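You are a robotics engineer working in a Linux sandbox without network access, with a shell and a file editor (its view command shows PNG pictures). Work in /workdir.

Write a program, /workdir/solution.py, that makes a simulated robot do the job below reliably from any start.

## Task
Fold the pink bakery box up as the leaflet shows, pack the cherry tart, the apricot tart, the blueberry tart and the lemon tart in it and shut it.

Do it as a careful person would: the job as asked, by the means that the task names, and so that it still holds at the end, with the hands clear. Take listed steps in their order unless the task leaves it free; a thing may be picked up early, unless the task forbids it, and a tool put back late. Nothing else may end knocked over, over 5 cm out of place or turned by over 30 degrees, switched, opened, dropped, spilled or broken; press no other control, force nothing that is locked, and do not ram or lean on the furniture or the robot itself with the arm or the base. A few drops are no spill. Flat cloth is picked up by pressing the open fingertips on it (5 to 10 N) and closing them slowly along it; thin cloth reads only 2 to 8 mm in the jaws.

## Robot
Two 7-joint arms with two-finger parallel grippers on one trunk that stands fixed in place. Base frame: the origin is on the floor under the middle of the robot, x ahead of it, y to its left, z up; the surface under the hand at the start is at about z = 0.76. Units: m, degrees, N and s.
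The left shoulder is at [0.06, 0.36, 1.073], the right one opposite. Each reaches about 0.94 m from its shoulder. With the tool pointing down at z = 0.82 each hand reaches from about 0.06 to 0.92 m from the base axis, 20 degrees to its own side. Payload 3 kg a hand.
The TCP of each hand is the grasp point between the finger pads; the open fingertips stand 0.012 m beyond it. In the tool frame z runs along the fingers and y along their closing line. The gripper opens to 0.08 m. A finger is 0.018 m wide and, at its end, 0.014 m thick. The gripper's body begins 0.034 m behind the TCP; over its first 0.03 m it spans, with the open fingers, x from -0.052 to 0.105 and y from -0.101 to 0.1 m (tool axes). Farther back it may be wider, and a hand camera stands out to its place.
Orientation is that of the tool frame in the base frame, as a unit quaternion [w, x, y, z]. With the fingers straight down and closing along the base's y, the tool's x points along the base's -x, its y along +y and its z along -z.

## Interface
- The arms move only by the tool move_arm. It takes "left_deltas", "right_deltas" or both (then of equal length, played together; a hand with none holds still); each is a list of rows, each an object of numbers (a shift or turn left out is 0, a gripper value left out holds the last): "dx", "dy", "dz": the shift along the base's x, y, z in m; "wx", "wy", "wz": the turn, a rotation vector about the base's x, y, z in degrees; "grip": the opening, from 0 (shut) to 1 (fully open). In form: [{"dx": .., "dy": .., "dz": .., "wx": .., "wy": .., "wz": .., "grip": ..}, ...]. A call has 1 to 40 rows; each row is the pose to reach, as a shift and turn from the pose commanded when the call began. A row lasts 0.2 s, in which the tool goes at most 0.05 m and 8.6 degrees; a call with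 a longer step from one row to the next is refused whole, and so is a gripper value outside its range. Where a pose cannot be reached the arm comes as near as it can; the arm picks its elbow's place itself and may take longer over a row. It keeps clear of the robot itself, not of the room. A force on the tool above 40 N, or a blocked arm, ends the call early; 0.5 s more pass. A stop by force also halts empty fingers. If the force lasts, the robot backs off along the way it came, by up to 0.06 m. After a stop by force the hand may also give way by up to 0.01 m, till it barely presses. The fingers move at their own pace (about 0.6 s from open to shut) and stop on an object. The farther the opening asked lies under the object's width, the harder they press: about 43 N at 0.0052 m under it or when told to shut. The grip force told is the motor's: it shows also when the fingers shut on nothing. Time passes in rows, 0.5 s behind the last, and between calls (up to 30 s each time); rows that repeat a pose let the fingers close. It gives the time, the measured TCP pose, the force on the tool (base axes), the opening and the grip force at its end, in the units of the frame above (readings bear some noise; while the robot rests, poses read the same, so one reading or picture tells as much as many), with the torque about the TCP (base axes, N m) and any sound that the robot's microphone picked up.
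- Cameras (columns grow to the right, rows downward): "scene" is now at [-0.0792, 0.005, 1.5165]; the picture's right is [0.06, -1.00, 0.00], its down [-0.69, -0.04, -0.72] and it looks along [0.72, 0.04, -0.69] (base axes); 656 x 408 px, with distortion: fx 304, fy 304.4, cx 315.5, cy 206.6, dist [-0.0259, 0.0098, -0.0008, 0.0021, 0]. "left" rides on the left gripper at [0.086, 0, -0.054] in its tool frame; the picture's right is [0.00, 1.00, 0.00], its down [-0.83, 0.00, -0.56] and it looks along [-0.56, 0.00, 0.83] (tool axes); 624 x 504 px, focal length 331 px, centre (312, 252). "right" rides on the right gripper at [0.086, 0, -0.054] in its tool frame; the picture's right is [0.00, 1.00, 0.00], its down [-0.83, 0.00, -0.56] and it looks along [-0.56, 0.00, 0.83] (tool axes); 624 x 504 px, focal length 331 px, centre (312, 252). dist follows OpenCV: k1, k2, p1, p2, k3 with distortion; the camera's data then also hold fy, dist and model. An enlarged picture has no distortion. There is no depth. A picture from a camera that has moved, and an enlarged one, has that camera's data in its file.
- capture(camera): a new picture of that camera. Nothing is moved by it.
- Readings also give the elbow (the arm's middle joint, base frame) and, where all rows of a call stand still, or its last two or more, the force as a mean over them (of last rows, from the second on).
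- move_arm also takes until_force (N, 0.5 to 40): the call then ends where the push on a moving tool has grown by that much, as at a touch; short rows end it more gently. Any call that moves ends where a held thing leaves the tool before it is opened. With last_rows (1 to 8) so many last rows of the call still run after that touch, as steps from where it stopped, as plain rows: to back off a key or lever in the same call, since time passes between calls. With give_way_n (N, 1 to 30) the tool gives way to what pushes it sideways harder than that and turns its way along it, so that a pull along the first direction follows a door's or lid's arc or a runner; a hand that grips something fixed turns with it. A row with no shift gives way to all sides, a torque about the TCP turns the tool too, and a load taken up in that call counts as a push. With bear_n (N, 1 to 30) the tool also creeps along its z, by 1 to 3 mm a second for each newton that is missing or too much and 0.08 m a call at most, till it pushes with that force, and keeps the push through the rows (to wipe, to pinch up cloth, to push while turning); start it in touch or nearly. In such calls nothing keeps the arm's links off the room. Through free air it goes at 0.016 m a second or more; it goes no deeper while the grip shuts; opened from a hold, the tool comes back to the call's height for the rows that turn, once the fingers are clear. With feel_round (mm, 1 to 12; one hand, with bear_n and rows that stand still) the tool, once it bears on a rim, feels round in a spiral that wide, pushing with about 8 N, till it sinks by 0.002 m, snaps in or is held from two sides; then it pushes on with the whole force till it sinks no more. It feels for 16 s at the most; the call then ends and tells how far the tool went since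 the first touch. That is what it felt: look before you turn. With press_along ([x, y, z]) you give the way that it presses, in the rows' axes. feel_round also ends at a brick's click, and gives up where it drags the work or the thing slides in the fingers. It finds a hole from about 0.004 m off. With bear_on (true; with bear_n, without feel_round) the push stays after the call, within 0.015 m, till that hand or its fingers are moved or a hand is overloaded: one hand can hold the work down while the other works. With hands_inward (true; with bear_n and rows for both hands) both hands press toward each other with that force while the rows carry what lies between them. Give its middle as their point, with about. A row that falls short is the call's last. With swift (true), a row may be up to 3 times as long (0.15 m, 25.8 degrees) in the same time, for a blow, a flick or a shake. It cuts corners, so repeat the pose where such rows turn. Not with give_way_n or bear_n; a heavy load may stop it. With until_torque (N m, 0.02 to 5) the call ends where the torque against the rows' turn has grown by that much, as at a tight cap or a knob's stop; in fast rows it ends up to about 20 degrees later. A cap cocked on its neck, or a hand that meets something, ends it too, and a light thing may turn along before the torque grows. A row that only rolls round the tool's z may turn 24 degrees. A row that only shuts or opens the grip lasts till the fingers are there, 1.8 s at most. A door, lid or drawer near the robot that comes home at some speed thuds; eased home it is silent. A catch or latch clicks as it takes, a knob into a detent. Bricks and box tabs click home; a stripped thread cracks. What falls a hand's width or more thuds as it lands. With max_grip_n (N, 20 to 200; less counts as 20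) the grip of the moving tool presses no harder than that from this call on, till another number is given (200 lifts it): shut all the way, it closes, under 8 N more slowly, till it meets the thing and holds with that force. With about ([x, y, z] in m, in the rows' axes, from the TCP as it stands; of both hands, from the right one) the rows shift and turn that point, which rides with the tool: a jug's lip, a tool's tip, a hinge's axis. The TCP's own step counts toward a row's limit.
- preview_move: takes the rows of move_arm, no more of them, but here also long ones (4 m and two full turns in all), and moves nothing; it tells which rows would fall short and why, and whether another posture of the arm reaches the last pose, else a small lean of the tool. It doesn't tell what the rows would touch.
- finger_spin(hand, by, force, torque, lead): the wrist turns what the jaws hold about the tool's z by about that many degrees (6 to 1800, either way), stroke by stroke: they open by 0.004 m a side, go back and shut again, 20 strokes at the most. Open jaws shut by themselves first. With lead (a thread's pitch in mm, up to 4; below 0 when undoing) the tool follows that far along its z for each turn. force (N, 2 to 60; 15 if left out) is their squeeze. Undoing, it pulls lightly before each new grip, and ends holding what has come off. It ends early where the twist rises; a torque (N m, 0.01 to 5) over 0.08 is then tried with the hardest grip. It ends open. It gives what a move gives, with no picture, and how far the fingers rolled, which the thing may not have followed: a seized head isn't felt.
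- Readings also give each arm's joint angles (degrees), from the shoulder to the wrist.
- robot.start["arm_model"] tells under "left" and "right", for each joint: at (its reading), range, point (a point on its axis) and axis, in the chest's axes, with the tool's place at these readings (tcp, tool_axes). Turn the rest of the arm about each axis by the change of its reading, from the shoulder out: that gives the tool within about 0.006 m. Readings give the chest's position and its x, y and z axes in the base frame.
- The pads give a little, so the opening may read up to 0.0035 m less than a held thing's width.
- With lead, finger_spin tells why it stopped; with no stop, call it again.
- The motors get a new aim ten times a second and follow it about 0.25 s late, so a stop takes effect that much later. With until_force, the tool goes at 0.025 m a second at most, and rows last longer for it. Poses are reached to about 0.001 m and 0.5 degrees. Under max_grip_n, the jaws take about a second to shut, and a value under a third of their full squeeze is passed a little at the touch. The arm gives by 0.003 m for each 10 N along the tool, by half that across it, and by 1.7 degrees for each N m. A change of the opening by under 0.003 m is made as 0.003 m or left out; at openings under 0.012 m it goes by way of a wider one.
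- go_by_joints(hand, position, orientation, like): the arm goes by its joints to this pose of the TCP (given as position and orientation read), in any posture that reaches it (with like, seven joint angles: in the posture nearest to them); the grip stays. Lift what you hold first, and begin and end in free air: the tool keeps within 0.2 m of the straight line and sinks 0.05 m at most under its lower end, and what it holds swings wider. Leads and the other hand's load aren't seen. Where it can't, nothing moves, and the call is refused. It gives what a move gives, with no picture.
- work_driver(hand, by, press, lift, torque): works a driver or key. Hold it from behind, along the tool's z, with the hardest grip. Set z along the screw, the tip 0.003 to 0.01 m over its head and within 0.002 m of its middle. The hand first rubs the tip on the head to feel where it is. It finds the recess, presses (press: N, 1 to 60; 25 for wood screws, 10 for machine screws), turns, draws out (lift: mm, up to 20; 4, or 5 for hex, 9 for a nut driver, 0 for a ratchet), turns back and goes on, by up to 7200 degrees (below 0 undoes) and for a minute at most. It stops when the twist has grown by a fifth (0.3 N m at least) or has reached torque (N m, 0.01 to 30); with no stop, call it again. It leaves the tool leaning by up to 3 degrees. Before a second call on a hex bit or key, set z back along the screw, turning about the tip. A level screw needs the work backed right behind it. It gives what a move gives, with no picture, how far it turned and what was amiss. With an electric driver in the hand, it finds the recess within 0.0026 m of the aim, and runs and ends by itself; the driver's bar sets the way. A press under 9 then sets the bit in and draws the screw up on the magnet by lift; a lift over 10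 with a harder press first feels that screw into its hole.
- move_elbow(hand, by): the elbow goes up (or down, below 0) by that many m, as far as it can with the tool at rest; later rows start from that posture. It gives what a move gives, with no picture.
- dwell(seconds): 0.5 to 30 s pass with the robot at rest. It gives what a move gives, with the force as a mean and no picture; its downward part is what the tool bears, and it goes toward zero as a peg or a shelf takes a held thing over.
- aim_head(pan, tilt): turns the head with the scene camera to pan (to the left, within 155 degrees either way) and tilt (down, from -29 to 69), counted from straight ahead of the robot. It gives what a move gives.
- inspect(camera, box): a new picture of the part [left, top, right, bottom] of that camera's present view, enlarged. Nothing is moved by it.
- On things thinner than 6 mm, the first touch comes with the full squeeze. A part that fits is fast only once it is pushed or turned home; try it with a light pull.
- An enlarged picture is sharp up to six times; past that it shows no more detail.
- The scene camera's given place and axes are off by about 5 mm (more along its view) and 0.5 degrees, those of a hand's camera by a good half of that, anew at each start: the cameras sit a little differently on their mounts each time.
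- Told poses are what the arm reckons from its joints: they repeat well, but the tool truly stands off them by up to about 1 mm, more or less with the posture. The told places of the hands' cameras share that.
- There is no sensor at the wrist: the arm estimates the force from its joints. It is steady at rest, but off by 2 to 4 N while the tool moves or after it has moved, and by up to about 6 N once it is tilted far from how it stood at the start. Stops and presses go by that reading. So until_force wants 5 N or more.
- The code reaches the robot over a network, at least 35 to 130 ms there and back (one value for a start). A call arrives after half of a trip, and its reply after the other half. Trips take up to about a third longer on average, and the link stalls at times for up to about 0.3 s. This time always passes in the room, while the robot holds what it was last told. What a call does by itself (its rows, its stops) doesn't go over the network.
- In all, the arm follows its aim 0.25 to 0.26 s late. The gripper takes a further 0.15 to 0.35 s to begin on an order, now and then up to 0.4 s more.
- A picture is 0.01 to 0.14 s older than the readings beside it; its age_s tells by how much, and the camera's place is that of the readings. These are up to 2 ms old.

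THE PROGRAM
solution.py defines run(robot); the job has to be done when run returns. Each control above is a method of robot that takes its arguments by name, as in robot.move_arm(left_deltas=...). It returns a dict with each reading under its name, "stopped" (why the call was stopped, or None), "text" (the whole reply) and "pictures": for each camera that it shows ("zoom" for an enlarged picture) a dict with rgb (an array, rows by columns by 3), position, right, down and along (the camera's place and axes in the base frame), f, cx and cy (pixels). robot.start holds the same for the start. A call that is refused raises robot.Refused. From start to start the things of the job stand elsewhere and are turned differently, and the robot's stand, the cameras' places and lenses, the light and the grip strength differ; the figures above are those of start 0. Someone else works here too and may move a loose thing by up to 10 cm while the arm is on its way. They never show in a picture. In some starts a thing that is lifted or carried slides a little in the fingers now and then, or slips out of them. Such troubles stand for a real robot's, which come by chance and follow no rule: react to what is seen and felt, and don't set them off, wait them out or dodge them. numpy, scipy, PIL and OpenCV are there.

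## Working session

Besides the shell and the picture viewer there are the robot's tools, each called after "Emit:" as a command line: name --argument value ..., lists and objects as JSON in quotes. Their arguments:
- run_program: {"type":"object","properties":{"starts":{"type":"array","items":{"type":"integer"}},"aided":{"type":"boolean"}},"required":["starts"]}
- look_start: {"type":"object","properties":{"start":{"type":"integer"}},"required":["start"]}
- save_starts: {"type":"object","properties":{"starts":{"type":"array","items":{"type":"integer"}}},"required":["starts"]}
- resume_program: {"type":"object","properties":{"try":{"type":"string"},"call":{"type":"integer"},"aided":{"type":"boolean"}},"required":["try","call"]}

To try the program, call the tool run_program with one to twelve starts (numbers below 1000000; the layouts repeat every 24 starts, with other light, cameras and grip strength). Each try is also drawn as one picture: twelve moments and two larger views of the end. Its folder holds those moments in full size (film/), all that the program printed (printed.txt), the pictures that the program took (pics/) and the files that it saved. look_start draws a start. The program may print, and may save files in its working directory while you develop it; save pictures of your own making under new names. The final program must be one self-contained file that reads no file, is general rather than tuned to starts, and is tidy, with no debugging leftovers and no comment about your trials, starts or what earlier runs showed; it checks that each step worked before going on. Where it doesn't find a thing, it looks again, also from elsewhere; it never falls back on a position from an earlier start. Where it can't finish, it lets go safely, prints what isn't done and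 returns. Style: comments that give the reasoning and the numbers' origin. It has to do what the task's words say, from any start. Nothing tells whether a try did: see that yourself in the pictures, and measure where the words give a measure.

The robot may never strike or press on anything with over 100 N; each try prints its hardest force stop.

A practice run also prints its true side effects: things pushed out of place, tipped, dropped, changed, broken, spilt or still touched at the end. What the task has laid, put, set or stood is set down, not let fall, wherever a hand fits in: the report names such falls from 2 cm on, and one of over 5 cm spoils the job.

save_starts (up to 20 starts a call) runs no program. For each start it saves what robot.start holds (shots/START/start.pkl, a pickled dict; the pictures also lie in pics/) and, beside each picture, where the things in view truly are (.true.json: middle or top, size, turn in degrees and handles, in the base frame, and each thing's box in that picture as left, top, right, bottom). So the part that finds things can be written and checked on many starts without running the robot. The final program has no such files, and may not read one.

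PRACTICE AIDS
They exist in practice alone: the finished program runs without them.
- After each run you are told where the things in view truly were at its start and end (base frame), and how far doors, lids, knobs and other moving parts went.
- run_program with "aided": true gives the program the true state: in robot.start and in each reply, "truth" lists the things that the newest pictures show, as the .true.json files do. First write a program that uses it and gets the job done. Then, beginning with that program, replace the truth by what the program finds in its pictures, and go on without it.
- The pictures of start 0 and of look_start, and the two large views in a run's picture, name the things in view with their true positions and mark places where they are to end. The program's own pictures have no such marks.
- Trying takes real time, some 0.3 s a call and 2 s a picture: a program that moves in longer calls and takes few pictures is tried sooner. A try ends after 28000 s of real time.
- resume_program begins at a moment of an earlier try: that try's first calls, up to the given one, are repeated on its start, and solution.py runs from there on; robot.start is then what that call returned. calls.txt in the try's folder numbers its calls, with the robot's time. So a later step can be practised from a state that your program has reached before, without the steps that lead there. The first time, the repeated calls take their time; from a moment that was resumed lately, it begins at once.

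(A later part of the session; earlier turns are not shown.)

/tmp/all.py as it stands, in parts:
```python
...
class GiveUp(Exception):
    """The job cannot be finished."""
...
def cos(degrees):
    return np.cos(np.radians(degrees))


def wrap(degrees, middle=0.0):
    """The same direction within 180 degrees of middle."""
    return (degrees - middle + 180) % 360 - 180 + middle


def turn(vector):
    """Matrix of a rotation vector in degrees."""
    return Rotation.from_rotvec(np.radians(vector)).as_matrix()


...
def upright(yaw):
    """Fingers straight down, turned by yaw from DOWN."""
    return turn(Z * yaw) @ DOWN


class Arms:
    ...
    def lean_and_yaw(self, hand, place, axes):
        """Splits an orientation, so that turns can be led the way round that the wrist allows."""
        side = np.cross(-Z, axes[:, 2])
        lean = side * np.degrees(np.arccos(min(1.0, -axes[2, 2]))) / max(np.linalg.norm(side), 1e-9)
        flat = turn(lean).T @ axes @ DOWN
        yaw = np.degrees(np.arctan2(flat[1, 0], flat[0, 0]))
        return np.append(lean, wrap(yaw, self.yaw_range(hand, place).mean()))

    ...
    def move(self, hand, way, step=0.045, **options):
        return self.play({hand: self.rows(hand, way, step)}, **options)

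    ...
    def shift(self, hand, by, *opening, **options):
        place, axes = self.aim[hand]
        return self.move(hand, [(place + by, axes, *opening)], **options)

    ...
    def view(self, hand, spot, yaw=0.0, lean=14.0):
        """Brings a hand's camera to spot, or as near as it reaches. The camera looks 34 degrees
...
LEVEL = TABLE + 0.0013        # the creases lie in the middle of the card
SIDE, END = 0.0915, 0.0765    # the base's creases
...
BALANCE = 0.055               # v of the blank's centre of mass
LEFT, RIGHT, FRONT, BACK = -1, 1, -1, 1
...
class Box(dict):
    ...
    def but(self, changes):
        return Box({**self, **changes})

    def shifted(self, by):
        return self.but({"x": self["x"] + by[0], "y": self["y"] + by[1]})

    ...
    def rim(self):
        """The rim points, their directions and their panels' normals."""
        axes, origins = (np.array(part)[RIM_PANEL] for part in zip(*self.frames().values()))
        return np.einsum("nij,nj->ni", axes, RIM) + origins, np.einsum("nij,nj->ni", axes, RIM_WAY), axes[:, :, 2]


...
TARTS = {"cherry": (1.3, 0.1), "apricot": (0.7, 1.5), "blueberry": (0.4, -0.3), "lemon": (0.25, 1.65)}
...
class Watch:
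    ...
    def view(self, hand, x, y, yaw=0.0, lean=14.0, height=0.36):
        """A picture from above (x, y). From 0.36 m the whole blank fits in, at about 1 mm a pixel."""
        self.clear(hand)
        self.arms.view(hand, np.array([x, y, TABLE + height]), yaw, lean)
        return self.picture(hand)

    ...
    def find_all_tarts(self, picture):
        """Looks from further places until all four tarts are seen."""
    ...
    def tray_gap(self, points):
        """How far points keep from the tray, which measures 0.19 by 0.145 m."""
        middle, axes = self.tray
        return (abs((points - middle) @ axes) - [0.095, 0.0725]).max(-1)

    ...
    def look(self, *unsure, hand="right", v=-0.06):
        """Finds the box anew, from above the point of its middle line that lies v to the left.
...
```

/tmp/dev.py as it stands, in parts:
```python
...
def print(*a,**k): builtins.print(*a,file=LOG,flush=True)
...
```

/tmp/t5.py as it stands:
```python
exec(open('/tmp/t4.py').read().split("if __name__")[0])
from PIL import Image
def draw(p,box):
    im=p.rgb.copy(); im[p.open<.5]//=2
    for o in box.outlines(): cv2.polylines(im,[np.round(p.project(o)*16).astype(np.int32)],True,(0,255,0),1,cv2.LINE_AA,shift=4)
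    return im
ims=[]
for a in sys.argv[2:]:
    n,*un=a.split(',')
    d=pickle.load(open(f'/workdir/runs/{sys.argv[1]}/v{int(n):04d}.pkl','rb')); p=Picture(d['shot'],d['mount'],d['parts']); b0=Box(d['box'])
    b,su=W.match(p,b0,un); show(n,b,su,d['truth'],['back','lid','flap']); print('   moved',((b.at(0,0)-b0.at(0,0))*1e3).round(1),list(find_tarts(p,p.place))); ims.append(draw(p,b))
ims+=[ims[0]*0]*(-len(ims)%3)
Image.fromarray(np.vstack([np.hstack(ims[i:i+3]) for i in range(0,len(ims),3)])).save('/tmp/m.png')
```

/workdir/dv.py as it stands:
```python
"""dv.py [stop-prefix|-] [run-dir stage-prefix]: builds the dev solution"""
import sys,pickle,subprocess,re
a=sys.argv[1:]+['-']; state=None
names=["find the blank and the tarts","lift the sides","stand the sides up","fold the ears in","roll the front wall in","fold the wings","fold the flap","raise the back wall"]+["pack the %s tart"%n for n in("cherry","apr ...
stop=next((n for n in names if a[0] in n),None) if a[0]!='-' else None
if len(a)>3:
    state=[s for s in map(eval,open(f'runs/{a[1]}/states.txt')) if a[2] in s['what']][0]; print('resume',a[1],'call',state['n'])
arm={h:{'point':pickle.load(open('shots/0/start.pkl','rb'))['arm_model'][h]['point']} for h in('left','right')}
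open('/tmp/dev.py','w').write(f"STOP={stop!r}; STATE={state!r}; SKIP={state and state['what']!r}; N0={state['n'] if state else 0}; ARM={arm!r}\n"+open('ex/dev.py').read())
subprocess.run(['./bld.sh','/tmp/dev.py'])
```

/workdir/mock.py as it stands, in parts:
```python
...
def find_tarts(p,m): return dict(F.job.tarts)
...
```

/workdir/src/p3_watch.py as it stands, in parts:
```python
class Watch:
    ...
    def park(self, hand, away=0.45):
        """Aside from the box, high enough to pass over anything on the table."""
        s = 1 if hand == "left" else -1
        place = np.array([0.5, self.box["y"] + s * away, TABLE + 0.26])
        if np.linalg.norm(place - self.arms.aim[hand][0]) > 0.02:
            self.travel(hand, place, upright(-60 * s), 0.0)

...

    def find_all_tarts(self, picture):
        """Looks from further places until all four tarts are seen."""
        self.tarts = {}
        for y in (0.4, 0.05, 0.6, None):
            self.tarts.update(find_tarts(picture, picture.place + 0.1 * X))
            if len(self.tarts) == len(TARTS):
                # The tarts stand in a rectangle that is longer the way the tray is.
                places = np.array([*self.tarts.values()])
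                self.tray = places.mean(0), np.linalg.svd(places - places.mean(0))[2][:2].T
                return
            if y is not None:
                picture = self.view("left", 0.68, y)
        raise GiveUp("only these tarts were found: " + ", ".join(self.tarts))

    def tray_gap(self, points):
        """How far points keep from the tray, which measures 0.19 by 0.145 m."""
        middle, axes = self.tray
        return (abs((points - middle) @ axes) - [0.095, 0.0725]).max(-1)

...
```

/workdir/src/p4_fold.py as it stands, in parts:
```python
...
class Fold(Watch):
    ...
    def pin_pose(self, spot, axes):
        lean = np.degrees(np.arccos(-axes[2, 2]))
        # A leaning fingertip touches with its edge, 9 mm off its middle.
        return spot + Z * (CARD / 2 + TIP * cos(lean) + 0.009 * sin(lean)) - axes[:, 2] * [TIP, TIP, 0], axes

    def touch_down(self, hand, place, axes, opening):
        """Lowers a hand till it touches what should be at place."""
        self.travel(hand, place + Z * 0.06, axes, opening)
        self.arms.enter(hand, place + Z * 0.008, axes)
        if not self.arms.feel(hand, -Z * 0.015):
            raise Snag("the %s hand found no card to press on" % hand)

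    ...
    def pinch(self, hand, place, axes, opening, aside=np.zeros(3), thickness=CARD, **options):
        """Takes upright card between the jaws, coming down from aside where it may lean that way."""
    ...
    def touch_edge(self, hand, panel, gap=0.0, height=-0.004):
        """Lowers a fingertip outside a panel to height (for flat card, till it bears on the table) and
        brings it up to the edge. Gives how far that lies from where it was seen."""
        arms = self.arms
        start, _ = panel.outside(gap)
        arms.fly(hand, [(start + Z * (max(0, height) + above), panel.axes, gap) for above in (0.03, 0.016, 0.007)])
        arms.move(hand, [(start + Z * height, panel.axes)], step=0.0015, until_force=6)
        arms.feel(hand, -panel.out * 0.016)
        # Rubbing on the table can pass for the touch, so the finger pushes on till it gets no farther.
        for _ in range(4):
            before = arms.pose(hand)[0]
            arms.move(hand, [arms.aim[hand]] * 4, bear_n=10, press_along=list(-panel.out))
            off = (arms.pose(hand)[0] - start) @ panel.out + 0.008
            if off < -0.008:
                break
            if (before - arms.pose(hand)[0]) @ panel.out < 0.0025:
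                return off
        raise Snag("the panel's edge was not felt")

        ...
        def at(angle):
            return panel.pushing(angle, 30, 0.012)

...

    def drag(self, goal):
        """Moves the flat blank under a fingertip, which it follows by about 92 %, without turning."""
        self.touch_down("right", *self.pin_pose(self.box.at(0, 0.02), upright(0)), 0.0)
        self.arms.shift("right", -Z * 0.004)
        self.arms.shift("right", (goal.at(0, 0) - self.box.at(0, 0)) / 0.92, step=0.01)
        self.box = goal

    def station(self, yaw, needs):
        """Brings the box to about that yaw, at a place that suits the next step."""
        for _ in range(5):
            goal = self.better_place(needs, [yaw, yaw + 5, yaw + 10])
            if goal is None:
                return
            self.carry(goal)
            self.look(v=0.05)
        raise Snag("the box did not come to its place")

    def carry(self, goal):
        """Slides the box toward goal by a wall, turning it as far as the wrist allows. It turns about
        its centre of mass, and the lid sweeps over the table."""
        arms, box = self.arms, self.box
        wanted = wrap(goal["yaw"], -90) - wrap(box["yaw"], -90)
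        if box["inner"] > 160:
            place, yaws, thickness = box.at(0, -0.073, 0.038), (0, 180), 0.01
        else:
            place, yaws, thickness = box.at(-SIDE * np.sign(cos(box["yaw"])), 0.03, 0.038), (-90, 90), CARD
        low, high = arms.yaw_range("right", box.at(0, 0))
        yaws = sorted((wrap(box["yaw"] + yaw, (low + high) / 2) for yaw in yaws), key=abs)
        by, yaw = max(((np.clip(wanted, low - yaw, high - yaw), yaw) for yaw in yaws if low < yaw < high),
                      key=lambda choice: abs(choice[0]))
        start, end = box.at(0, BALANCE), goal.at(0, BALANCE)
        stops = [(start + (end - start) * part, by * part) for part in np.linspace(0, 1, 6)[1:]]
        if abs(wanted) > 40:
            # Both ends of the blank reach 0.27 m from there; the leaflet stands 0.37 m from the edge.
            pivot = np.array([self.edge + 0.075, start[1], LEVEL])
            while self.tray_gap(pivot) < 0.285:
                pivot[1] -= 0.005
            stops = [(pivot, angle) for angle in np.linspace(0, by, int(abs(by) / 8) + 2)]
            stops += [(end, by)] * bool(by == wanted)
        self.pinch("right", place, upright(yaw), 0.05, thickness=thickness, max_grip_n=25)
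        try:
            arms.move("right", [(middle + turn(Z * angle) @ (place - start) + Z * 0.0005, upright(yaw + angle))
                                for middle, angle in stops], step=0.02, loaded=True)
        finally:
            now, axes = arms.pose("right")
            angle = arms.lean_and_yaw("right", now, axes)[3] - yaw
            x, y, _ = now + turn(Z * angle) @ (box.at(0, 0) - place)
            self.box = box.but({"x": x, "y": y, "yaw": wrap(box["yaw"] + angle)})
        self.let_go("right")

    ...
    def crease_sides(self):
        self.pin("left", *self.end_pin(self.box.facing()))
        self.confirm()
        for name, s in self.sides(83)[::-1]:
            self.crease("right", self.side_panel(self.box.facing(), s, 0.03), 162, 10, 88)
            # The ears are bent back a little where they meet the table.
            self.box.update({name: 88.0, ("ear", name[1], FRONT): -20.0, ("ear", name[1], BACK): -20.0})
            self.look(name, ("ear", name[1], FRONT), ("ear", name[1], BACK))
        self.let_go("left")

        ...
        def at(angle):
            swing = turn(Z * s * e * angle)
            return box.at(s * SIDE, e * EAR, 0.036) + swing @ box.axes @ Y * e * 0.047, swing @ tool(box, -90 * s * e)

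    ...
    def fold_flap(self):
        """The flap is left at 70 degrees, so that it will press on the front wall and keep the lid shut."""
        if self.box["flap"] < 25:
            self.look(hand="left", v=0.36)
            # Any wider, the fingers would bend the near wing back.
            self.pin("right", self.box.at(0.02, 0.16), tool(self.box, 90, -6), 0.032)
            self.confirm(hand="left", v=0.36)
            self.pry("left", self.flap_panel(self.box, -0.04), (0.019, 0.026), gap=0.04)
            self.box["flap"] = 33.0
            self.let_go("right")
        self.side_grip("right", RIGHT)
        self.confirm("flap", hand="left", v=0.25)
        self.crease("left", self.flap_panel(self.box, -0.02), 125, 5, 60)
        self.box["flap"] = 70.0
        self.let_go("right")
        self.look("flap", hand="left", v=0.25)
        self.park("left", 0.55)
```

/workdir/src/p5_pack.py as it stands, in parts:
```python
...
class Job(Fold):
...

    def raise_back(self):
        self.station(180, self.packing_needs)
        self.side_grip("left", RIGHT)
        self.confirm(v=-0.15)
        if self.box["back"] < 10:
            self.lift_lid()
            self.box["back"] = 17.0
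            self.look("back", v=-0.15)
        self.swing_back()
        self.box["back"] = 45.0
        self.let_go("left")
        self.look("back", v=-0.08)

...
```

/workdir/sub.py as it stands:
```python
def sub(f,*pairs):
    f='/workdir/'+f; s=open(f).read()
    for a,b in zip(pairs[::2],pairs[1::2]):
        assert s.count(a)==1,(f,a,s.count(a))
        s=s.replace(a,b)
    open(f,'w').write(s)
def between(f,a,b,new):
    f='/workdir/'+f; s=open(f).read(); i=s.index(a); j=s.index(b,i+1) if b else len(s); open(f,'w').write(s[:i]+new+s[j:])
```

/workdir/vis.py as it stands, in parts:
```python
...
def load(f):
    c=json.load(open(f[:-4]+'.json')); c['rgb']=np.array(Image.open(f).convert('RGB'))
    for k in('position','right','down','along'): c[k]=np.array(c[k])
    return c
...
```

Emit:
resume_program --try "061_start3" --call 174 --aided true

```text
start 3: the program ran to its end; ended at 451 s after 47 calls; force stops 0; side effects: bakery box left side is still touched; picture: runs/064_start3/film.png
truly, at the start (base frame, m): pink bakery box middle [0.725, -0.224, 0.761], turned 4.0 degrees; cherry tart middle [0.744, 0.399, 0.774], turned -19.0 degrees; pink bakery box inside top [0.725, -0.223, 0.763], turned 4.0 degrees; apricot tart middle [0.827, 0.37, 0.774], turned 4.0 degrees; blueberry tart middle [0.72, 0.331, 0.774], turned 27.0 degrees; lemon tart middle [0.803, 0.302, 0.774], turned 50.0 degrees; pink bakery box left back ear middle [0.6, -0.132, 0.761], turned to 0.0 degrees (shut 90.0, open 0.0); pink bakery box back wall middle [0.717, -0.123, 0.761], turned to -0.0 degrees (shut 90.0, open 0.0); pink bakery box left side middle [0.608, -0.234, 0.761], turned to -0.0 degrees (shut 90.0, open 0.0); measure button middle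 [0.707, 0.497, 0.789], slid to -0.0 (shut 0.0, open 0.003); pink bakery box left lid wing middle [0.603, -0.031, 0.761], turned to 0.0 degrees (shut 90.0, open 0.0); pink bakery box lid middle [0.709, -0.026, 0.761], turned to 0.0 degrees (shut 90.0, open 0.0); laser measure middle [0.725, 0.5, 0.773], turned 8.0 degrees; tin tart tray middle [0.774, 0.35, 0.766], turned -19.0 degrees; pink bakery box right back ear middle [0.833, -0.114, 0.761], turned to 0.0 degrees (shut 90.0, open 0.0); pink bakery box left front ear middle [0.616, -0.336, 0.761], turned to -0.0 degrees (shut 90.0, open 0.0)
truly, at the end (base frame, m): pink bakery box middle [0.722, -0.296, 0.762], turned 0.0 degrees; pink bakery box inside top [0.722, -0.294, 0.763], turned 0.0 degrees; apricot tart middle [0.827, 0.37, 0.774], turned 4.0 degrees; pink bakery box left back ear middle [0.658, -0.221, 0.787], turned to 86.8 degrees (shut 90.0, open 0.0); pink bakery box left side middle [0.63, -0.296, 0.787], turned to 89.2 degrees (shut 90.0, open 0.0); pink bakery box back wall middle [0.721, -0.193, 0.761], turned to 0.0 degrees (shut 90.0, open 0.0); pink bakery box inner wall middle [0.722, -0.365, 0.787], turned to 88.9 degrees (shut 90.0, open 0.0); pink bakery box wall top middle [0.722, -0.369, 0.813], turned to 90.3 degrees (shut 90.0, open 0.0); pink bakery box front wall middle [0.722, -0.372, 0.787], turned to 89.4 degrees (shut 90.0, open 0.0); pink bakery box right back ear middle [0.785, -0.221, 0.787], turned to 87.0 degrees (shut 90.0, open 0.0); pink bakery box left lid wing middle [0.614, -0.094, 0.762], turned to 0.3 degrees (shut 90.0, open 0.0); pink bakery box lid middle [0.721, -0.096, 0.762], turned to -0.0 degrees (shut 90.0, open 0.0); pink bakery box right side middle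 [0.813, -0.295, 0.787], turned to 89.7 degrees (shut 90.0, open 0.0); pink bakery box right front ear middle [0.784, -0.369, 0.787], turned to 89.6 degrees (shut 90.0, open 0.0); pink bakery box right lid wing middle [0.827, -0.093, 0.762], turned to 0.1 degrees (shut 90.0, open 0.0); pink bakery box lid flap middle [0.721, -0.004, 0.762], turned to 0.0 degrees (shut 90.0, open 0.0)
truly, parts that move: pink bakery box left back ear turns from 90 (shut) to 0 (open) degrees: 0 at the start, 0 to 86.8 on the way, 86.8 at the end; pink bakery box back wall turns from 90 (shut) to 0 (open) degrees: -0 at the start, -0 to -0 on the way, 0 at the end; pink bakery box left side turns from 90 (shut) to 0 (open) degrees: -0 at the start, -0 to 90 on the way, 89.2 at the end; measure button slides from 0 (shut) to 3 (open) mm: -0 at the start, -0 to -0 on the way, -0 at the end; pink bakery box left lid wing turns from 90 (shut) to 0 (open) degrees: 0 at the start, 0 to 0.3 on the way, 0.3 at the end; pink bakery box lid turns from 90 (shut) to 0 (open) degrees: 0 at the start, 0 to 0 on the way, -0 at the end; pink bakery box right back ear turns from 90 (shut) to 0 (open) degrees: 0 at the start, 0 to 87.1 on the way, 87 at the end; pink bakery box left front ear turns from 90 (shut) to 0 (open) degrees: -0 at the start, -0 to 90.1 on the way, 89.9 at the end
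```

```bash
cd /workdir && cut -c1-170 $(ls -d runs/* | tail -1)/log.txt | grep -v '^   ' | sed 's/(\[0.7.*//'
```

```text
 look 7 (0.723 -0.295 0.2) s0.94 err 1.7 -0.7 0.2 tilt 0 *front=53/51 inner=85/78
fly uvz [  -0.2 -132.9  109.2] F [1.1, 0.0, 1.4] op 0.0795 0.0 clk 0 [50.9, 54.7, 23.5] 
enter uvz [  0.1 -86.4  55.7] F [-0.1, -0.6, 0.3] op 0.0795 0.1 clk 0 [50.9, 54.7, 23.5] 
regain_fr uvz [  0.2 -56.7  73.5] F [1.8, -3.5, -0.5] op 0.0801 0.7 clk 0 [86.0, 54.7, 23.5] 
regain_fr uvz [  0.2 -67.3  64.7] F [2.2, -2.5, 1.1] op 0.0524 0.8 clk 0 [84.9, 54.7, 23.5] 
regain_fr uvz [  0.2 -56.8  50.7] F [-1.1, -1.5, 4.0] op 0.0437 1.5 clk 0 [87.3, 83.5, 33.0] 
tuck_fron uvz [  0.4 -60.7  43.5] F [0.9, -0.4, 4.2] op 0.037 0.3 clk 0 [87.3, 90.0, 40.6] 
tuck_fron uvz [  0.9 -63.4  34.1] F [0.3, 0.6, 5.1] op 0.0286 1.3 clk 0 [88.8, 96.8, 51.1] 
latch_fro uvz [  0.  -66.5  27.8] F [-0.7, 6.7, 7.3] op 0.0297 3.1 clk 0 [88.8, 96.8, 62.7] 
latch_fro uvz [ -0.1 -74.2  29.4] F [0.8, 1.8, 8.3] op 0.012 23.3 clk 0 [90.5, 69.9, 110.2] 
latch_fro uvz [ -0.1 -74.3  29.4] F [0.2, 6.2, 7.9] op 0.012 24.2 clk 0 [90.4, 70.2, 109.9] 
latch_fro uvz [ -0.1 -74.5  29. ] F [-0.9, 1.6, 8.2] op 0.0109 23.9 clk 0 [90.4, 70.2, 109.9] 
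latch_fro uvz [ -0.2 -74.9  28.6] F [-2.8, 2.8, 5.7] op 0.0098 23.8 clk 0 [90.4, 70.2, 109.9] 
latch_fro uvz [ -0.1 -74.8  28.5] F [0.7, -0.6, 2.0] op 0.0092 24.1 clk 0 [90.0, 70.0, 110.1] 
  >> 34 r mv<latch_front<go<_run_code ['heard: click, click']
latch_fro uvz [  0.4 -74.7  27. ] F [-9.2, -1.2, 24.8] op 0.0095 24.0 clk 2 [90.0, 80.1, 100.3] 
latch_fro uvz [  0.4 -74.7  27. ] F [-1.7, -1.0, 9.2] op 0.0095 23.4 clk 2 [89.9, 80.1, 100.3] 
latch_fro uvz [  0.7 -74.4  19.8] F [-4.2, -1.1, 10.1] op 0.0134 0.0 clk 2 [89.5, 80.3, 98.8] 
latch_fro uvz [  0.9 -74.   18.5] F [-10.1, -2.0, 24.9] op 0.0134 0.0 clk 2 [89.6, 90.2, 89.0] 
release uvz [  0.7 -74.1  18.6] F [0.4, -2.7, 5.1] op 0.0798 0.1 clk 2 [89.5, 90.3, 88.9] 
 look 47 (0.723 -0.296 0.1) s0.91 err 1.2 0.2 0.1 tilt 0 *front=89/89 inner=180/179
END t 451.2 calls 47
```

```bash
cd /workdir
cat > /tmp/tr.py <<'EOF'
import sys,glob,pickle
last={}
for f in sorted(glob.glob(f'/workdir/runs/{sys.argv[1]}/v*.pkl')):
    d=pickle.load(open(f,'rb'))
    for k,v in d['truth'].items():
        if k in sys.argv[2:] and 'centre' in v:
            now=(v['centre'],v.get('yaw'))
            if k not in last or max(abs(a-b) for a,b in zip(now[0],last[k][0]))>.002 or abs(now[1]-last[k][1])>2: print(d['n'],k,now); last[k]=now
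EOF
python3 /tmp/tr.py 061_start19 ttt ct at bt lt; for s in 1 3 7 12 22; do echo "### $s"; sed -n '1,/== roll/p' runs/061_start$s/log.txt | grep -v '^==' | cut -c1-140 | sed 's/ tilt 0//; s/ look //' | grep -v edge | awk '{ if ($0 ~ /\*|>>|Trying/) print }' | sed 's/([^)]*)//' | tr '\n' '|' | sed 's/  */ /g'; echo; grep edge runs/061_start$s/log.txt | head -4 | awk '{printf $2" "}'; echo; done
```

```text
2 ct ([0.71, -0.052, 0.774], 90.0)
2 at ([0.71, 0.036, 0.774], 113.0)
2 bt ([0.782, -0.052, 0.774], 136.0)
2 lt ([0.782, 0.036, 0.774], 159.0)
2 ttt ([0.746, -0.008, 0.766], 90.0)
25 ct ([0.708, -0.048, 0.774], 89.0)
25 at ([0.71, 0.04, 0.774], 112.0)
25 bt ([0.78, -0.049, 0.774], 135.0)
25 lt ([0.782, 0.039, 0.774], 158.0)
80 ttt ([0.745, -0.004, 0.766], 89.0)
169 ct ([0.681, -0.01, 0.774], 75.0)
169 at ([0.705, 0.075, 0.774], 98.0)
169 bt ([0.751, -0.029, 0.774], 120.0)
169 lt ([0.774, 0.056, 0.774], 143.0)
169 ttt ([0.728, 0.023, 0.766], 74.0)
383 ct ([0.677, -0.233, 0.833], 126.0)
390 ct ([0.678, -0.233, 0.773], 126.0)
401 at ([0.606, -0.172, 0.827], 79.0)
409 at ([0.609, -0.173, 0.773], 79.0)
421 bt ([0.679, -0.17, 0.834], 122.0)
428 bt ([0.679, -0.171, 0.773], 122.0)
442 lt ([0.609, -0.236, 0.834], 144.0)
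450 lt ([0.609, -0.236, 0.773], 144.0)
488 ct ([0.678, -0.231, 0.773], 126.0)
488 at ([0.609, -0.17, 0.773], 79.0)
488 bt ([0.679, -0.168, 0.773], 122.0)
### 1
48 s0.99 err 0.7 -2.0 0.0 *rs=31/30|66 s1.00 err 0.8 -0.6 -0.7 *ls=27/28|82 s0.96 err 0.4 -1.3 -0.4 *ls=90/90 *lfe=-21 *lbe=10/-21|90 s0.95 err 0.1 -0.9 0.2 lbe=10/-21 *rs=89/89 *rfe=-15/-15 *rbe=-15/-15|117 s0.90 err -0.4 -1.3 -0.6 lbe=11/-21 *rfe=89/88|126 s0.87 err -0.4 -1.1 0.2 *lfe=89 lbe=11/-21|135 s0.90 err -0.1 -1.9 0.1 *lbe=89/87|144 s0.91 err -0.4 -1.8 -0.1 *rbe=86/87|
0.3 -2.7 -1.5 -6.6 
### 3
47 s0.99 err 1.6 -0.4 -0.4 *rs=32/31|64 s0.98 err 1.4 0.4 0.1 *ls=32/32|80 s0.95 err 1.5 0.2 0.1 *ls=90/90 *lfe=-20 *lbe=-14/-20|88 s0.94 err 1.2 0.4 0.1 lbe=-14/-20 *rs=88/88 *rfe=-14/-14 *rbe=-14/-14|115 s0.92 err 1.0 -0.7 -0.1 lbe=-16/-20 *rfe=89/87|124 s0.89 err 1.3 -0.8 -0.2 *lfe=86/88 lbe=-15/-20|133 s0.88 err 1.7 0.1 -0.1 *lbe=86/87|142 s0.89 err 1.5 -1.0 0.3 *rbe=88/87|
-2.2 -4.1 -3.5 -5.4 
### 7
57 s0.98 err 1.7 -1.3 -0.2 *ls=35/31|73 s0.97 err 1.8 -1.8 -0.1 ls=35/31 *rs=30/31|90 s0.97 err 1.0 -0.9 0.2 ls=35/31 *rs=89/89 *rfe=13/-18 *rbe=-18/-18|98 s0.94 err 1.4 -1.1 0.4 *ls=88/88 *lfe=-12/-12 *lbe=-12/-12 rfe=13/-18|125 s0.90 err 1.2 -1.1 -0.0 *rfe=89/87|134 s0.86 err 0.9 -1.8 -0.1 *lfe=89/88|143 s0.85 err 0.3 -1.8 0.0 *lbe=86/87|152 s0.87 err 1.1 -1.2 0.1 *rbe=86/87|
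-1.5 -3.6 -1.3 -3.3 
### 12
47 s0.99 err 0.6 -2.1 -0.1 *rs=34/31|63 s0.99 err 0.2 -2.0 0.4 *ls=31/31|79 s0.99 err 0.6 -2.8 -0.3 *ls=90/90 *lfe=-22 *lbe=-17/-22|87 s0.98 err 0.7 -2.5 -0.3 lbe=-17/-22 *rs=89/90 *rfe=-18/-19 *rbe=-19/-19|114 s0.94 err 0.2 -3.0 0.4 *rfe=90/88|123 s0.93 err 0.1 -2.9 0.1 *lfe=89|132 s0.93 err -0.2 -2.9 0.5 *lbe=86/86|141 s0.91 err 0.7 -3.1 0.0 *rbe=86/87|
-1.7 -4.3 -3.5 -5.9 
### 22
47 s0.99 err 0.5 -0.4 -0.0 *rs=33/31|63 s0.99 err 0.5 0.4 -0.1 *ls=32/30|79 s0.97 err 0.2 -0.3 -0.1 *ls=92/91 *lfe=-38 *lbe=-11/-24|87 s0.95 err 0.5 -0.4 0.3 lbe=-11/-24 *rs=89/88 *rfe=-14/-14 *rbe=-15/-15|114 s0.92 err -0.1 0.0 0.0 lbe=-11/-24 *rfe=90/87|123 s0.87 err 0.0 -0.9 -0.2 *lfe=89 lbe=-11/-24 rfe=90/87|132 s0.89 err -0.3 -0.3 0.2 *lbe=86/87 rfe=90/87|141 s0.87 err -0.1 -0.4 0.3 rfe=90/87 *rbe=86/87|
-2.4 -5.4 -2.6 -6.9 
```

```bash
cd /workdir && sed -n '/^16[0-9] /p;/^17[0-7] /p' runs/061_start19/trace.txt | cut -c1-130; python3 /tmp/t5.py 061_start19 159 169 177 | head -0; python3 - <<'EOF'
from PIL import Image
im=Image.open('/tmp/m.png'); im.resize((im.width*3//4,im.height*3//4)).save('/tmp/m.png')
EOF
```

```text
160 363.3 l release<let_go<fold_ears<_a 2 [0.6512, -0.1256, 0.7764] [1.3, -3.2, 9.5] 0.0798 0.1 q7 -56
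161 365.1 l rise<clear<let_go<fold_ears<_a 6 [0.6501, -0.123, 0.856] [-1.3, 0.7, 0.0] 0.08 0.2 q7 -54
162 369.6 r fly<travel<pinch<carry<station<fold_front 14 [0.5515, -0.3886, 0.8485] [1.6, 0.9, 1.1] 0.0504 0.0 q7 95
163 372.2 r enter<pinch<carry<station<fold_front<_a 10 [0.5513, -0.389, 0.7999] [1.1, -0.9, 1.3] 0.0504 0.1 q7 100
164 375.9 r pinch<carry<station<fold_front<_a 5 [0.5516, -0.3892, 0.7992] [0.4, -0.6, 1.5] 0.0029 24.2 q7 100
165 377.5 r carry<station<fold_front<_a 5 [0.5527, -0.3696, 0.7998] [0.6, -2.4, 0.0] 0.0029 24.4 q7 94
166 378.9 r release<let_go<carry<station<fold_front<_a 2 [0.5527, -0.3696, 0.7998] [0.8, -1.7, -0.4] 0.0318 0.1 q7 94
167 380.4 r rise<clear<let_go<carry<station<fold_front<_a 5 [0.5528, -0.3701, 0.8727] [0.6, -0.2, 1.1] 0.0318 0.1 q7 86
168 383.5 r fly<view<view<look<_l<station<fold_front 12 [0.6698, -0.3333, 1.0464] [1.4, -0.5, -0.1] 0.0 31.1 q7 11
170 387.2 r fly<travel<pinch<carry<station<fold_front 13 [0.5531, -0.3648, 0.8494] [1.8, -0.1, 0.8] 0.0504 0.1 q7 90
171 390.0 r enter<pinch<carry<station<fold_front<_a 11 [0.5525, -0.3651, 0.799] [0.3, -0.5, 1.3] 0.0504 0.0 q7 95
172 393.2 r pinch<carry<station<fold_front<_a 5 [0.5524, -0.3657, 0.7996] [1.4, 0.0, 0.4] 0.0029 24.4 q7 95
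173 394.8 r carry<station<fold_front<_a 5 [0.5529, -0.37, 0.8] [0.2, 0.5, -0.2] 0.0029 24.6 q7 94
174 396.2 r release<let_go<carry<station<fold_front<_a 2 [0.5529, -0.37, 0.8] [0.2, 0.4, -0.1] 0.0318 0.2 q7 94
175 397.7 r rise<clear<let_go<carry<station<fold_front<_a 5 [0.553, -0.3707, 0.8723] [1.2, -0.4, -0.9] 0.0318 0.1 q7 86
176 400.7 r fly<view<view<look<_l<station<fold_front 12 [0.67, -0.3347, 1.0475] [1.2, -1.0, -1.3] 0.0 31.1 q7 12Exception ignored on flushing sys.stdout:
BrokenPipeError: [Errno 32] Broken pipe
```

View /workdir/runs/061_start19/film.png

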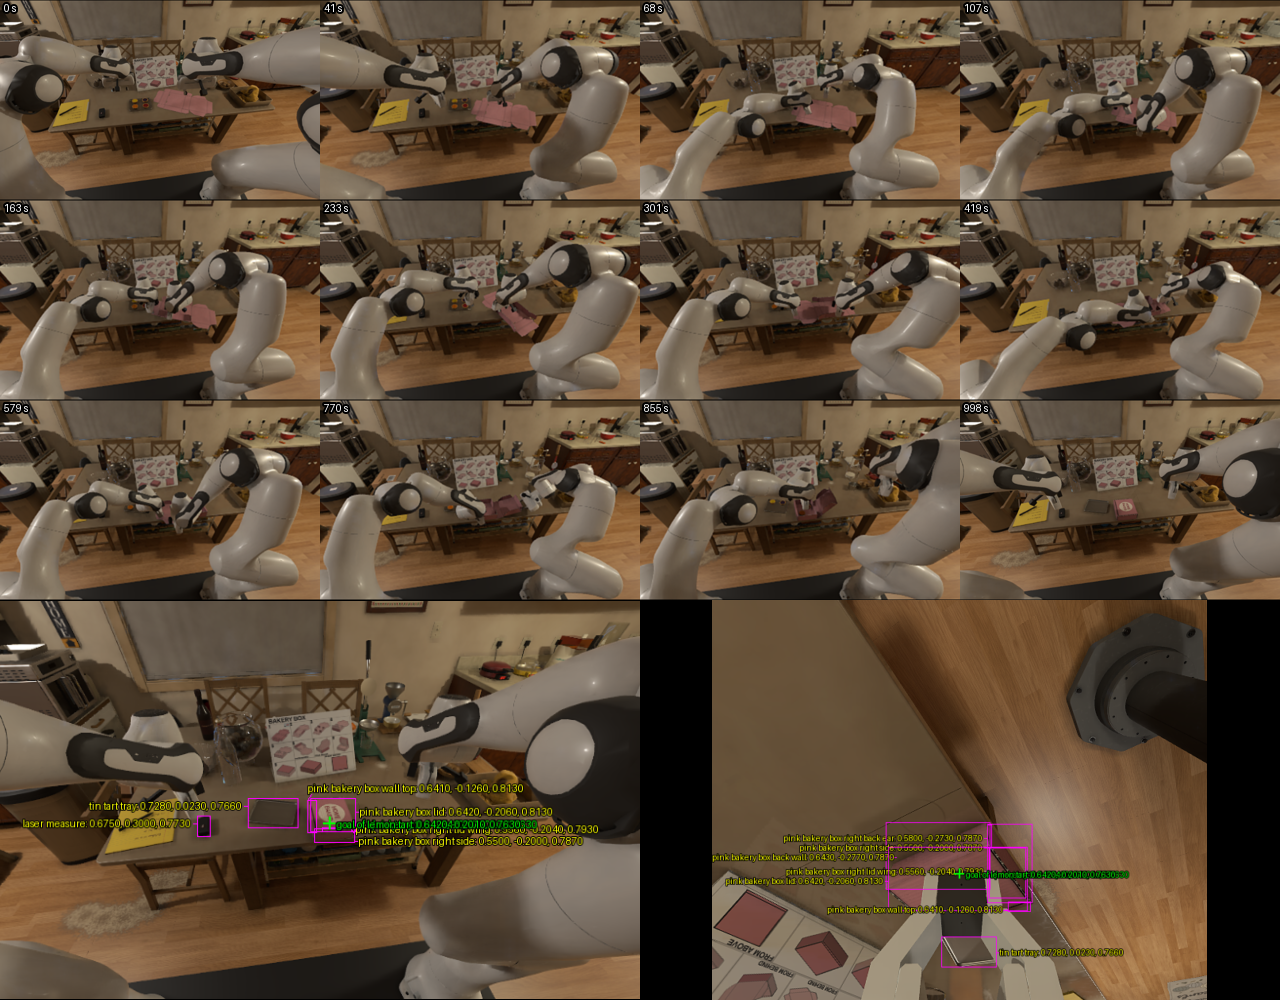

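```bash
cd /workdir && cat > /tmp/e1.py <<'EOF'
from sub import *
between('src/p4_fold.py','    def drag(self, goal):','    def station(','''    def route(self, *stops):
        """Places of the box on its way through stops (centre of mass, turn from now on), each shifted
        to the right as far as it takes to pass the tray."""
        def gap(box):
            return self.tray_gap(box.rim()[0]).min()

        corners = np.array([[*middle[:2], angle] for middle, angle in [(self.box.at(0, BALANCE), 0), *stops]])
        boxes = []
        for a, b in zip(corners, corners[1:]):
            for x, y, angle in np.linspace(a, b, int(np.linalg.norm((b - a) / [0.015, 0.015, 6])) + 2)[1:]:
                box = self.box.but({"yaw": self.box["yaw"] + angle})
                boxes.append(box.shifted([x, y] - box.at(0, BALANCE)[:2]))
        least = min(0.012, gap(self.box), gap(boxes[-1])) - 0.001
        for box in boxes:
            while gap(box) < least:
                box = box.shifted(-0.003 * Y)
            yield box

    def drag(self, goal):
        """Moves the flat blank under a fingertip, which it follows by about 92 %, without turning."""
        self.touch_down("right", *self.pin_pose(self.box.at(0, 0.02), upright(0)), 0.0)
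        self.arms.shift("right", -Z * 0.004)
        place, axes = self.arms.aim["right"]
        self.arms.move("right", [(place + (box.at(0, 0) - self.box.at(0, 0)) / 0.92, axes)
                                 for box in self.route((goal.at(0, BALANCE), 0))], step=0.01)
        self.box = goal

''')
between('src/p4_fold.py','        start, end = box.at(0, BALANCE), goal','        finally:\n            now, axes','''        stops = [(goal.at(0, BALANCE), by)]
        if abs(wanted) > 40:
            # Both ends of the blank reach 0.27 m from there; the leaflet stands 0.37 m from the edge.
            pivot = np.array([self.edge + 0.075, box.at(0, BALANCE)[1], LEVEL])
            while self.tray_gap(pivot) < 0.285:
                pivot[1] -= 0.005
            stops = [(pivot, 0), (pivot, by)] + stops * bool(by == wanted)
        way = [(there.at(*spot) + Z * 0.0005, upright(yaw + there["yaw"] - box["yaw"])) for there in self.route(*stops)]
        self.pinch("right", box.at(*spot), upright(yaw), 0.05, thickness=thickness, max_grip_n=25)
        try:
            arms.move("right", way, step=0.02, loaded=True)
''')
sub('src/p4_fold.py','place, yaws, thickness = box.at(0, -0.073, 0.038), (0','spot, yaws, thickness = (0, -0.073, 0.038), (0',
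'place, yaws, thickness = box.at(-SIDE * np.sign(cos(box["yaw"])), 0.03, 0.038), (-90','spot, yaws, thickness = (-SIDE * np.sign(cos(box["yaw"])), 0.03, 0.038), (-90',
'''            angle = arms.lean_and_yaw("right", now, axes)[3] - yaw
            x, y, _ = now + turn(Z * angle) @ (box.at(0, 0) - place)
            self.box = box.but({"x": x, "y": y, "yaw": wrap(box["yaw"] + angle)})
''','''            turned = box.but({"yaw": wrap(box["yaw"] + arms.lean_and_yaw("right", now, axes)[3] - yaw)})
            self.box = turned.shifted(now - turned.at(*spot))
''','if off < -0.008:','if off < -0.012:',
'''FRONT): -20.0, ("ear", name[1], BACK): -20.0})
            self.look(name, ("ear", name[1], FRONT), ("ear", name[1], BACK))''','''FRONT): -18.0, ("ear", name[1], BACK): -18.0})
            self.look(name)''')
sub('src/p5_pack.py','''    def raise_back(self):
''','''    def raise_back(self):
        # The box goes right beside the tray, so that is looked at again first.
        self.find_all_tarts(self.view("left", self.tray[0][0] - 0.08, self.tray[0][1]))
''')
EOF
PYTHONPATH=. python3 /tmp/e1.py; python3 mock.py 0 7 8 19 22 | cut -c1-250; python3 dv.py -
```

```text
## 0 [0.686, -0.222, 0.761] 2.0 edge 0.552 tray [0.694 0.313]
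   drag [ 0.104 -0.237  2.   ]   carry [ 0.074 -0.257  0.   ]Stopped: only these tarts were found: . Not done: raise the back wall; pack the cherry tart; pack the apricot tart; pack the blueberry tart; pack the lemon tart; shut the lid.

  t 582 cpu 3

## 7 [0.735, -0.255, 0.761] -163.0 edge 0.6 tray [0.791 0.283]
   drag [   0.08    -0.315 -163.   ]   carry [ 0.115 -0.305 -0.   ]   carry [ 0.065 -0.355 -0.   ]Stopped: only these tarts were found: . Not done: raise the back wall; pack the cherry tart; pack the apricot tart; pack the blueberry tart; pack the le

  t 609 cpu 4

## 8 [0.704, -0.306, 0.761] -177.0 edge 0.552 tray [0.699 0.092]
   drag [   0.112   -0.286 -177.   ]   carry [ 0.112 -0.326  0.   ]   carry [ 0.072 -0.371  0.   ]Stopped: only these tarts were found: . Not done: raise the back wall; pack the cherry tart; pack the apricot tart; pack the blueberry tart; pack the le

  t 607 cpu 4

## 19 [0.768, -0.326, 0.761] 153.0 edge 0.552 tray [ 0.746 -0.008]
   drag [  0.076  -0.286 153.   ]   carry [  0.025  -0.412 -66.575]   carry [ 0.1   -0.382 10.   ]   carry [ 0.08  -0.437  0.   ]Stopped: only these tarts were found: . Not done: raise the back wall; pack the cherry tart; pack the apricot tart; pack 

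  t 621 cpu 4

## 22 [0.715, -0.387, 0.761] 19.0 edge 0.552 tray [0.734 0.099]
   drag [ 0.103 -0.317 19.   ]   carry [ 0.113 -0.347  0.   ]   carry [ 0.083 -0.347  0.   ]Stopped: only these tarts were found: . Not done: raise the back wall; pack the cherry tart; pack the apricot tart; pack the blueberry tart; pack the lemon ta

  t 603 cpu 4
```

```bash
cd /workdir && cat > /tmp/e1.py <<'EOF'
from sub import *
between('src/p3_watch.py','    def find_all_tarts(','    def tray_gap(','''    def find_tray(self, picture):
        """Finds the tray by its tarts, looking from further places until all four are seen."""
        seen = {}
        for y in (0.4, 0.05, 0.6, None):
            seen.update(find_tarts(picture, picture.place + 0.1 * X))
            if len(seen) == len(TARTS):
                # The tarts stand in a rectangle that is longer the way the tray is.
                places = np.array([*seen.values()])
                self.tarts, self.tray = seen, (places.mean(0), np.linalg.svd(places - places.mean(0))[2][:2].T)
                return
            if y is not None:
                picture = self.view("left", 0.68, y)
        raise GiveUp("only these tarts were found: " + ", ".join(seen))

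''')
sub('src/p3_watch.py','self.find_all_tarts(','self.find_tray(')
sub('src/p5_pack.py','''self.find_all_tarts(self.view("left", self.tray[0][0] - 0.08, self.tray[0][1]))
''','''self.find_tray(self.view("left", self.tray[0][0] - 0.08, self.tray[0][1]))
        self.park("left", 0.55)
''')
sub('src/p4_fold.py','''        self.look("flap", hand="left", v=0.25)
        self.park("left", 0.55)
''','''        self.look("flap", hand="left", v=0.25)
''')
EOF
PYTHONPATH=. python3 /tmp/e1.py; python3 mock.py 0 7 8 19 22 | cut -c1-250; python3 dv.py -
```

```text
## 0 [0.686, -0.222, 0.761] 2.0 edge 0.552 tray [0.694 0.313]
   drag [ 0.104 -0.237  2.   ]   carry [ 0.074 -0.257  0.   ]   carry [   0.114   -0.062 -180.   ]
      ch (-0.035, 0.034) 0.014 left 5 -50 ap (0.035, -0.028) 0.015 left 0 -50 bl (-0.035, -0.028) 0.015 left 0 -90 le (0.035, 0.034) 0.015 left 0 -90
  t 818 cpu 5

## 7 [0.735, -0.255, 0.761] -163.0 edge 0.6 tray [0.791 0.283]
   drag [   0.08    -0.315 -163.   ]   carry [ 0.115 -0.305 -0.   ]   carry [ 0.065 -0.355 -0.   ]   carry [  0.11   0.   180.  ]
      ch (-0.035, 0.034) 0.014 left 5 -70 ap (0.035, -0.028) 0.015 left 0 -70 bl (-0.035, -0.028) 0.015 left 0 -90 le (0.035, 0.034) 0.015 left 0 -90
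  t 843 cpu 6

## 8 [0.704, -0.306, 0.761] -177.0 edge 0.552 tray [0.699 0.092]
   drag [   0.112   -0.286 -177.   ]   carry [ 0.112 -0.326  0.   ]   carry [ 0.072 -0.371  0.   ]   carry [   0.112   -0.126 -180.   ]
      ch (0.035, 0.034) 0.015 left 0 -90 ap (-0.035, -0.028) 0.014 left 5 -90 bl (0.035, -0.028) 0.015 left 0 -90 le (-0.035, 0.034) 0.013 right 0 90
  t 841 cpu 6

## 19 [0.768, -0.326, 0.761] 153.0 edge 0.552 tray [ 0.746 -0.008]
   drag [  0.076  -0.286 153.   ]   carry [  0.025  -0.412 -66.575]   carry [ 0.1   -0.382 10.   ]   carry [ 0.08  -0.437  0.   ]   carry [  0.09   -0.197 180.   ]
      ch (-0.035, 0.034) 0.013 right 0 60 ap (-0.035, -0.028) 0.013 right 0 60 bl (0.035, 0.034) 0.013 left 15 -30 le (0.035, -0.028) 0.014 left 5 -80
  t 867 cpu 6

## 22 [0.715, -0.387, 0.761] 19.0 edge 0.552 tray [0.734 0.099]
   drag [ 0.103 -0.317 19.   ]   carry [ 0.113 -0.347  0.   ]   carry [ 0.083 -0.347  0.   ]   carry [  0.098  -0.107 180.   ]
      ch (-0.035, 0.034) 0.013 left 10 -40 ap (0.035, -0.028) 0.014 left 0 -40 bl (-0.035, -0.028) 0.015 left 0 -90 le (0.035, 0.034) 0.015 left 0 -90
  t 830 cpu 6
```

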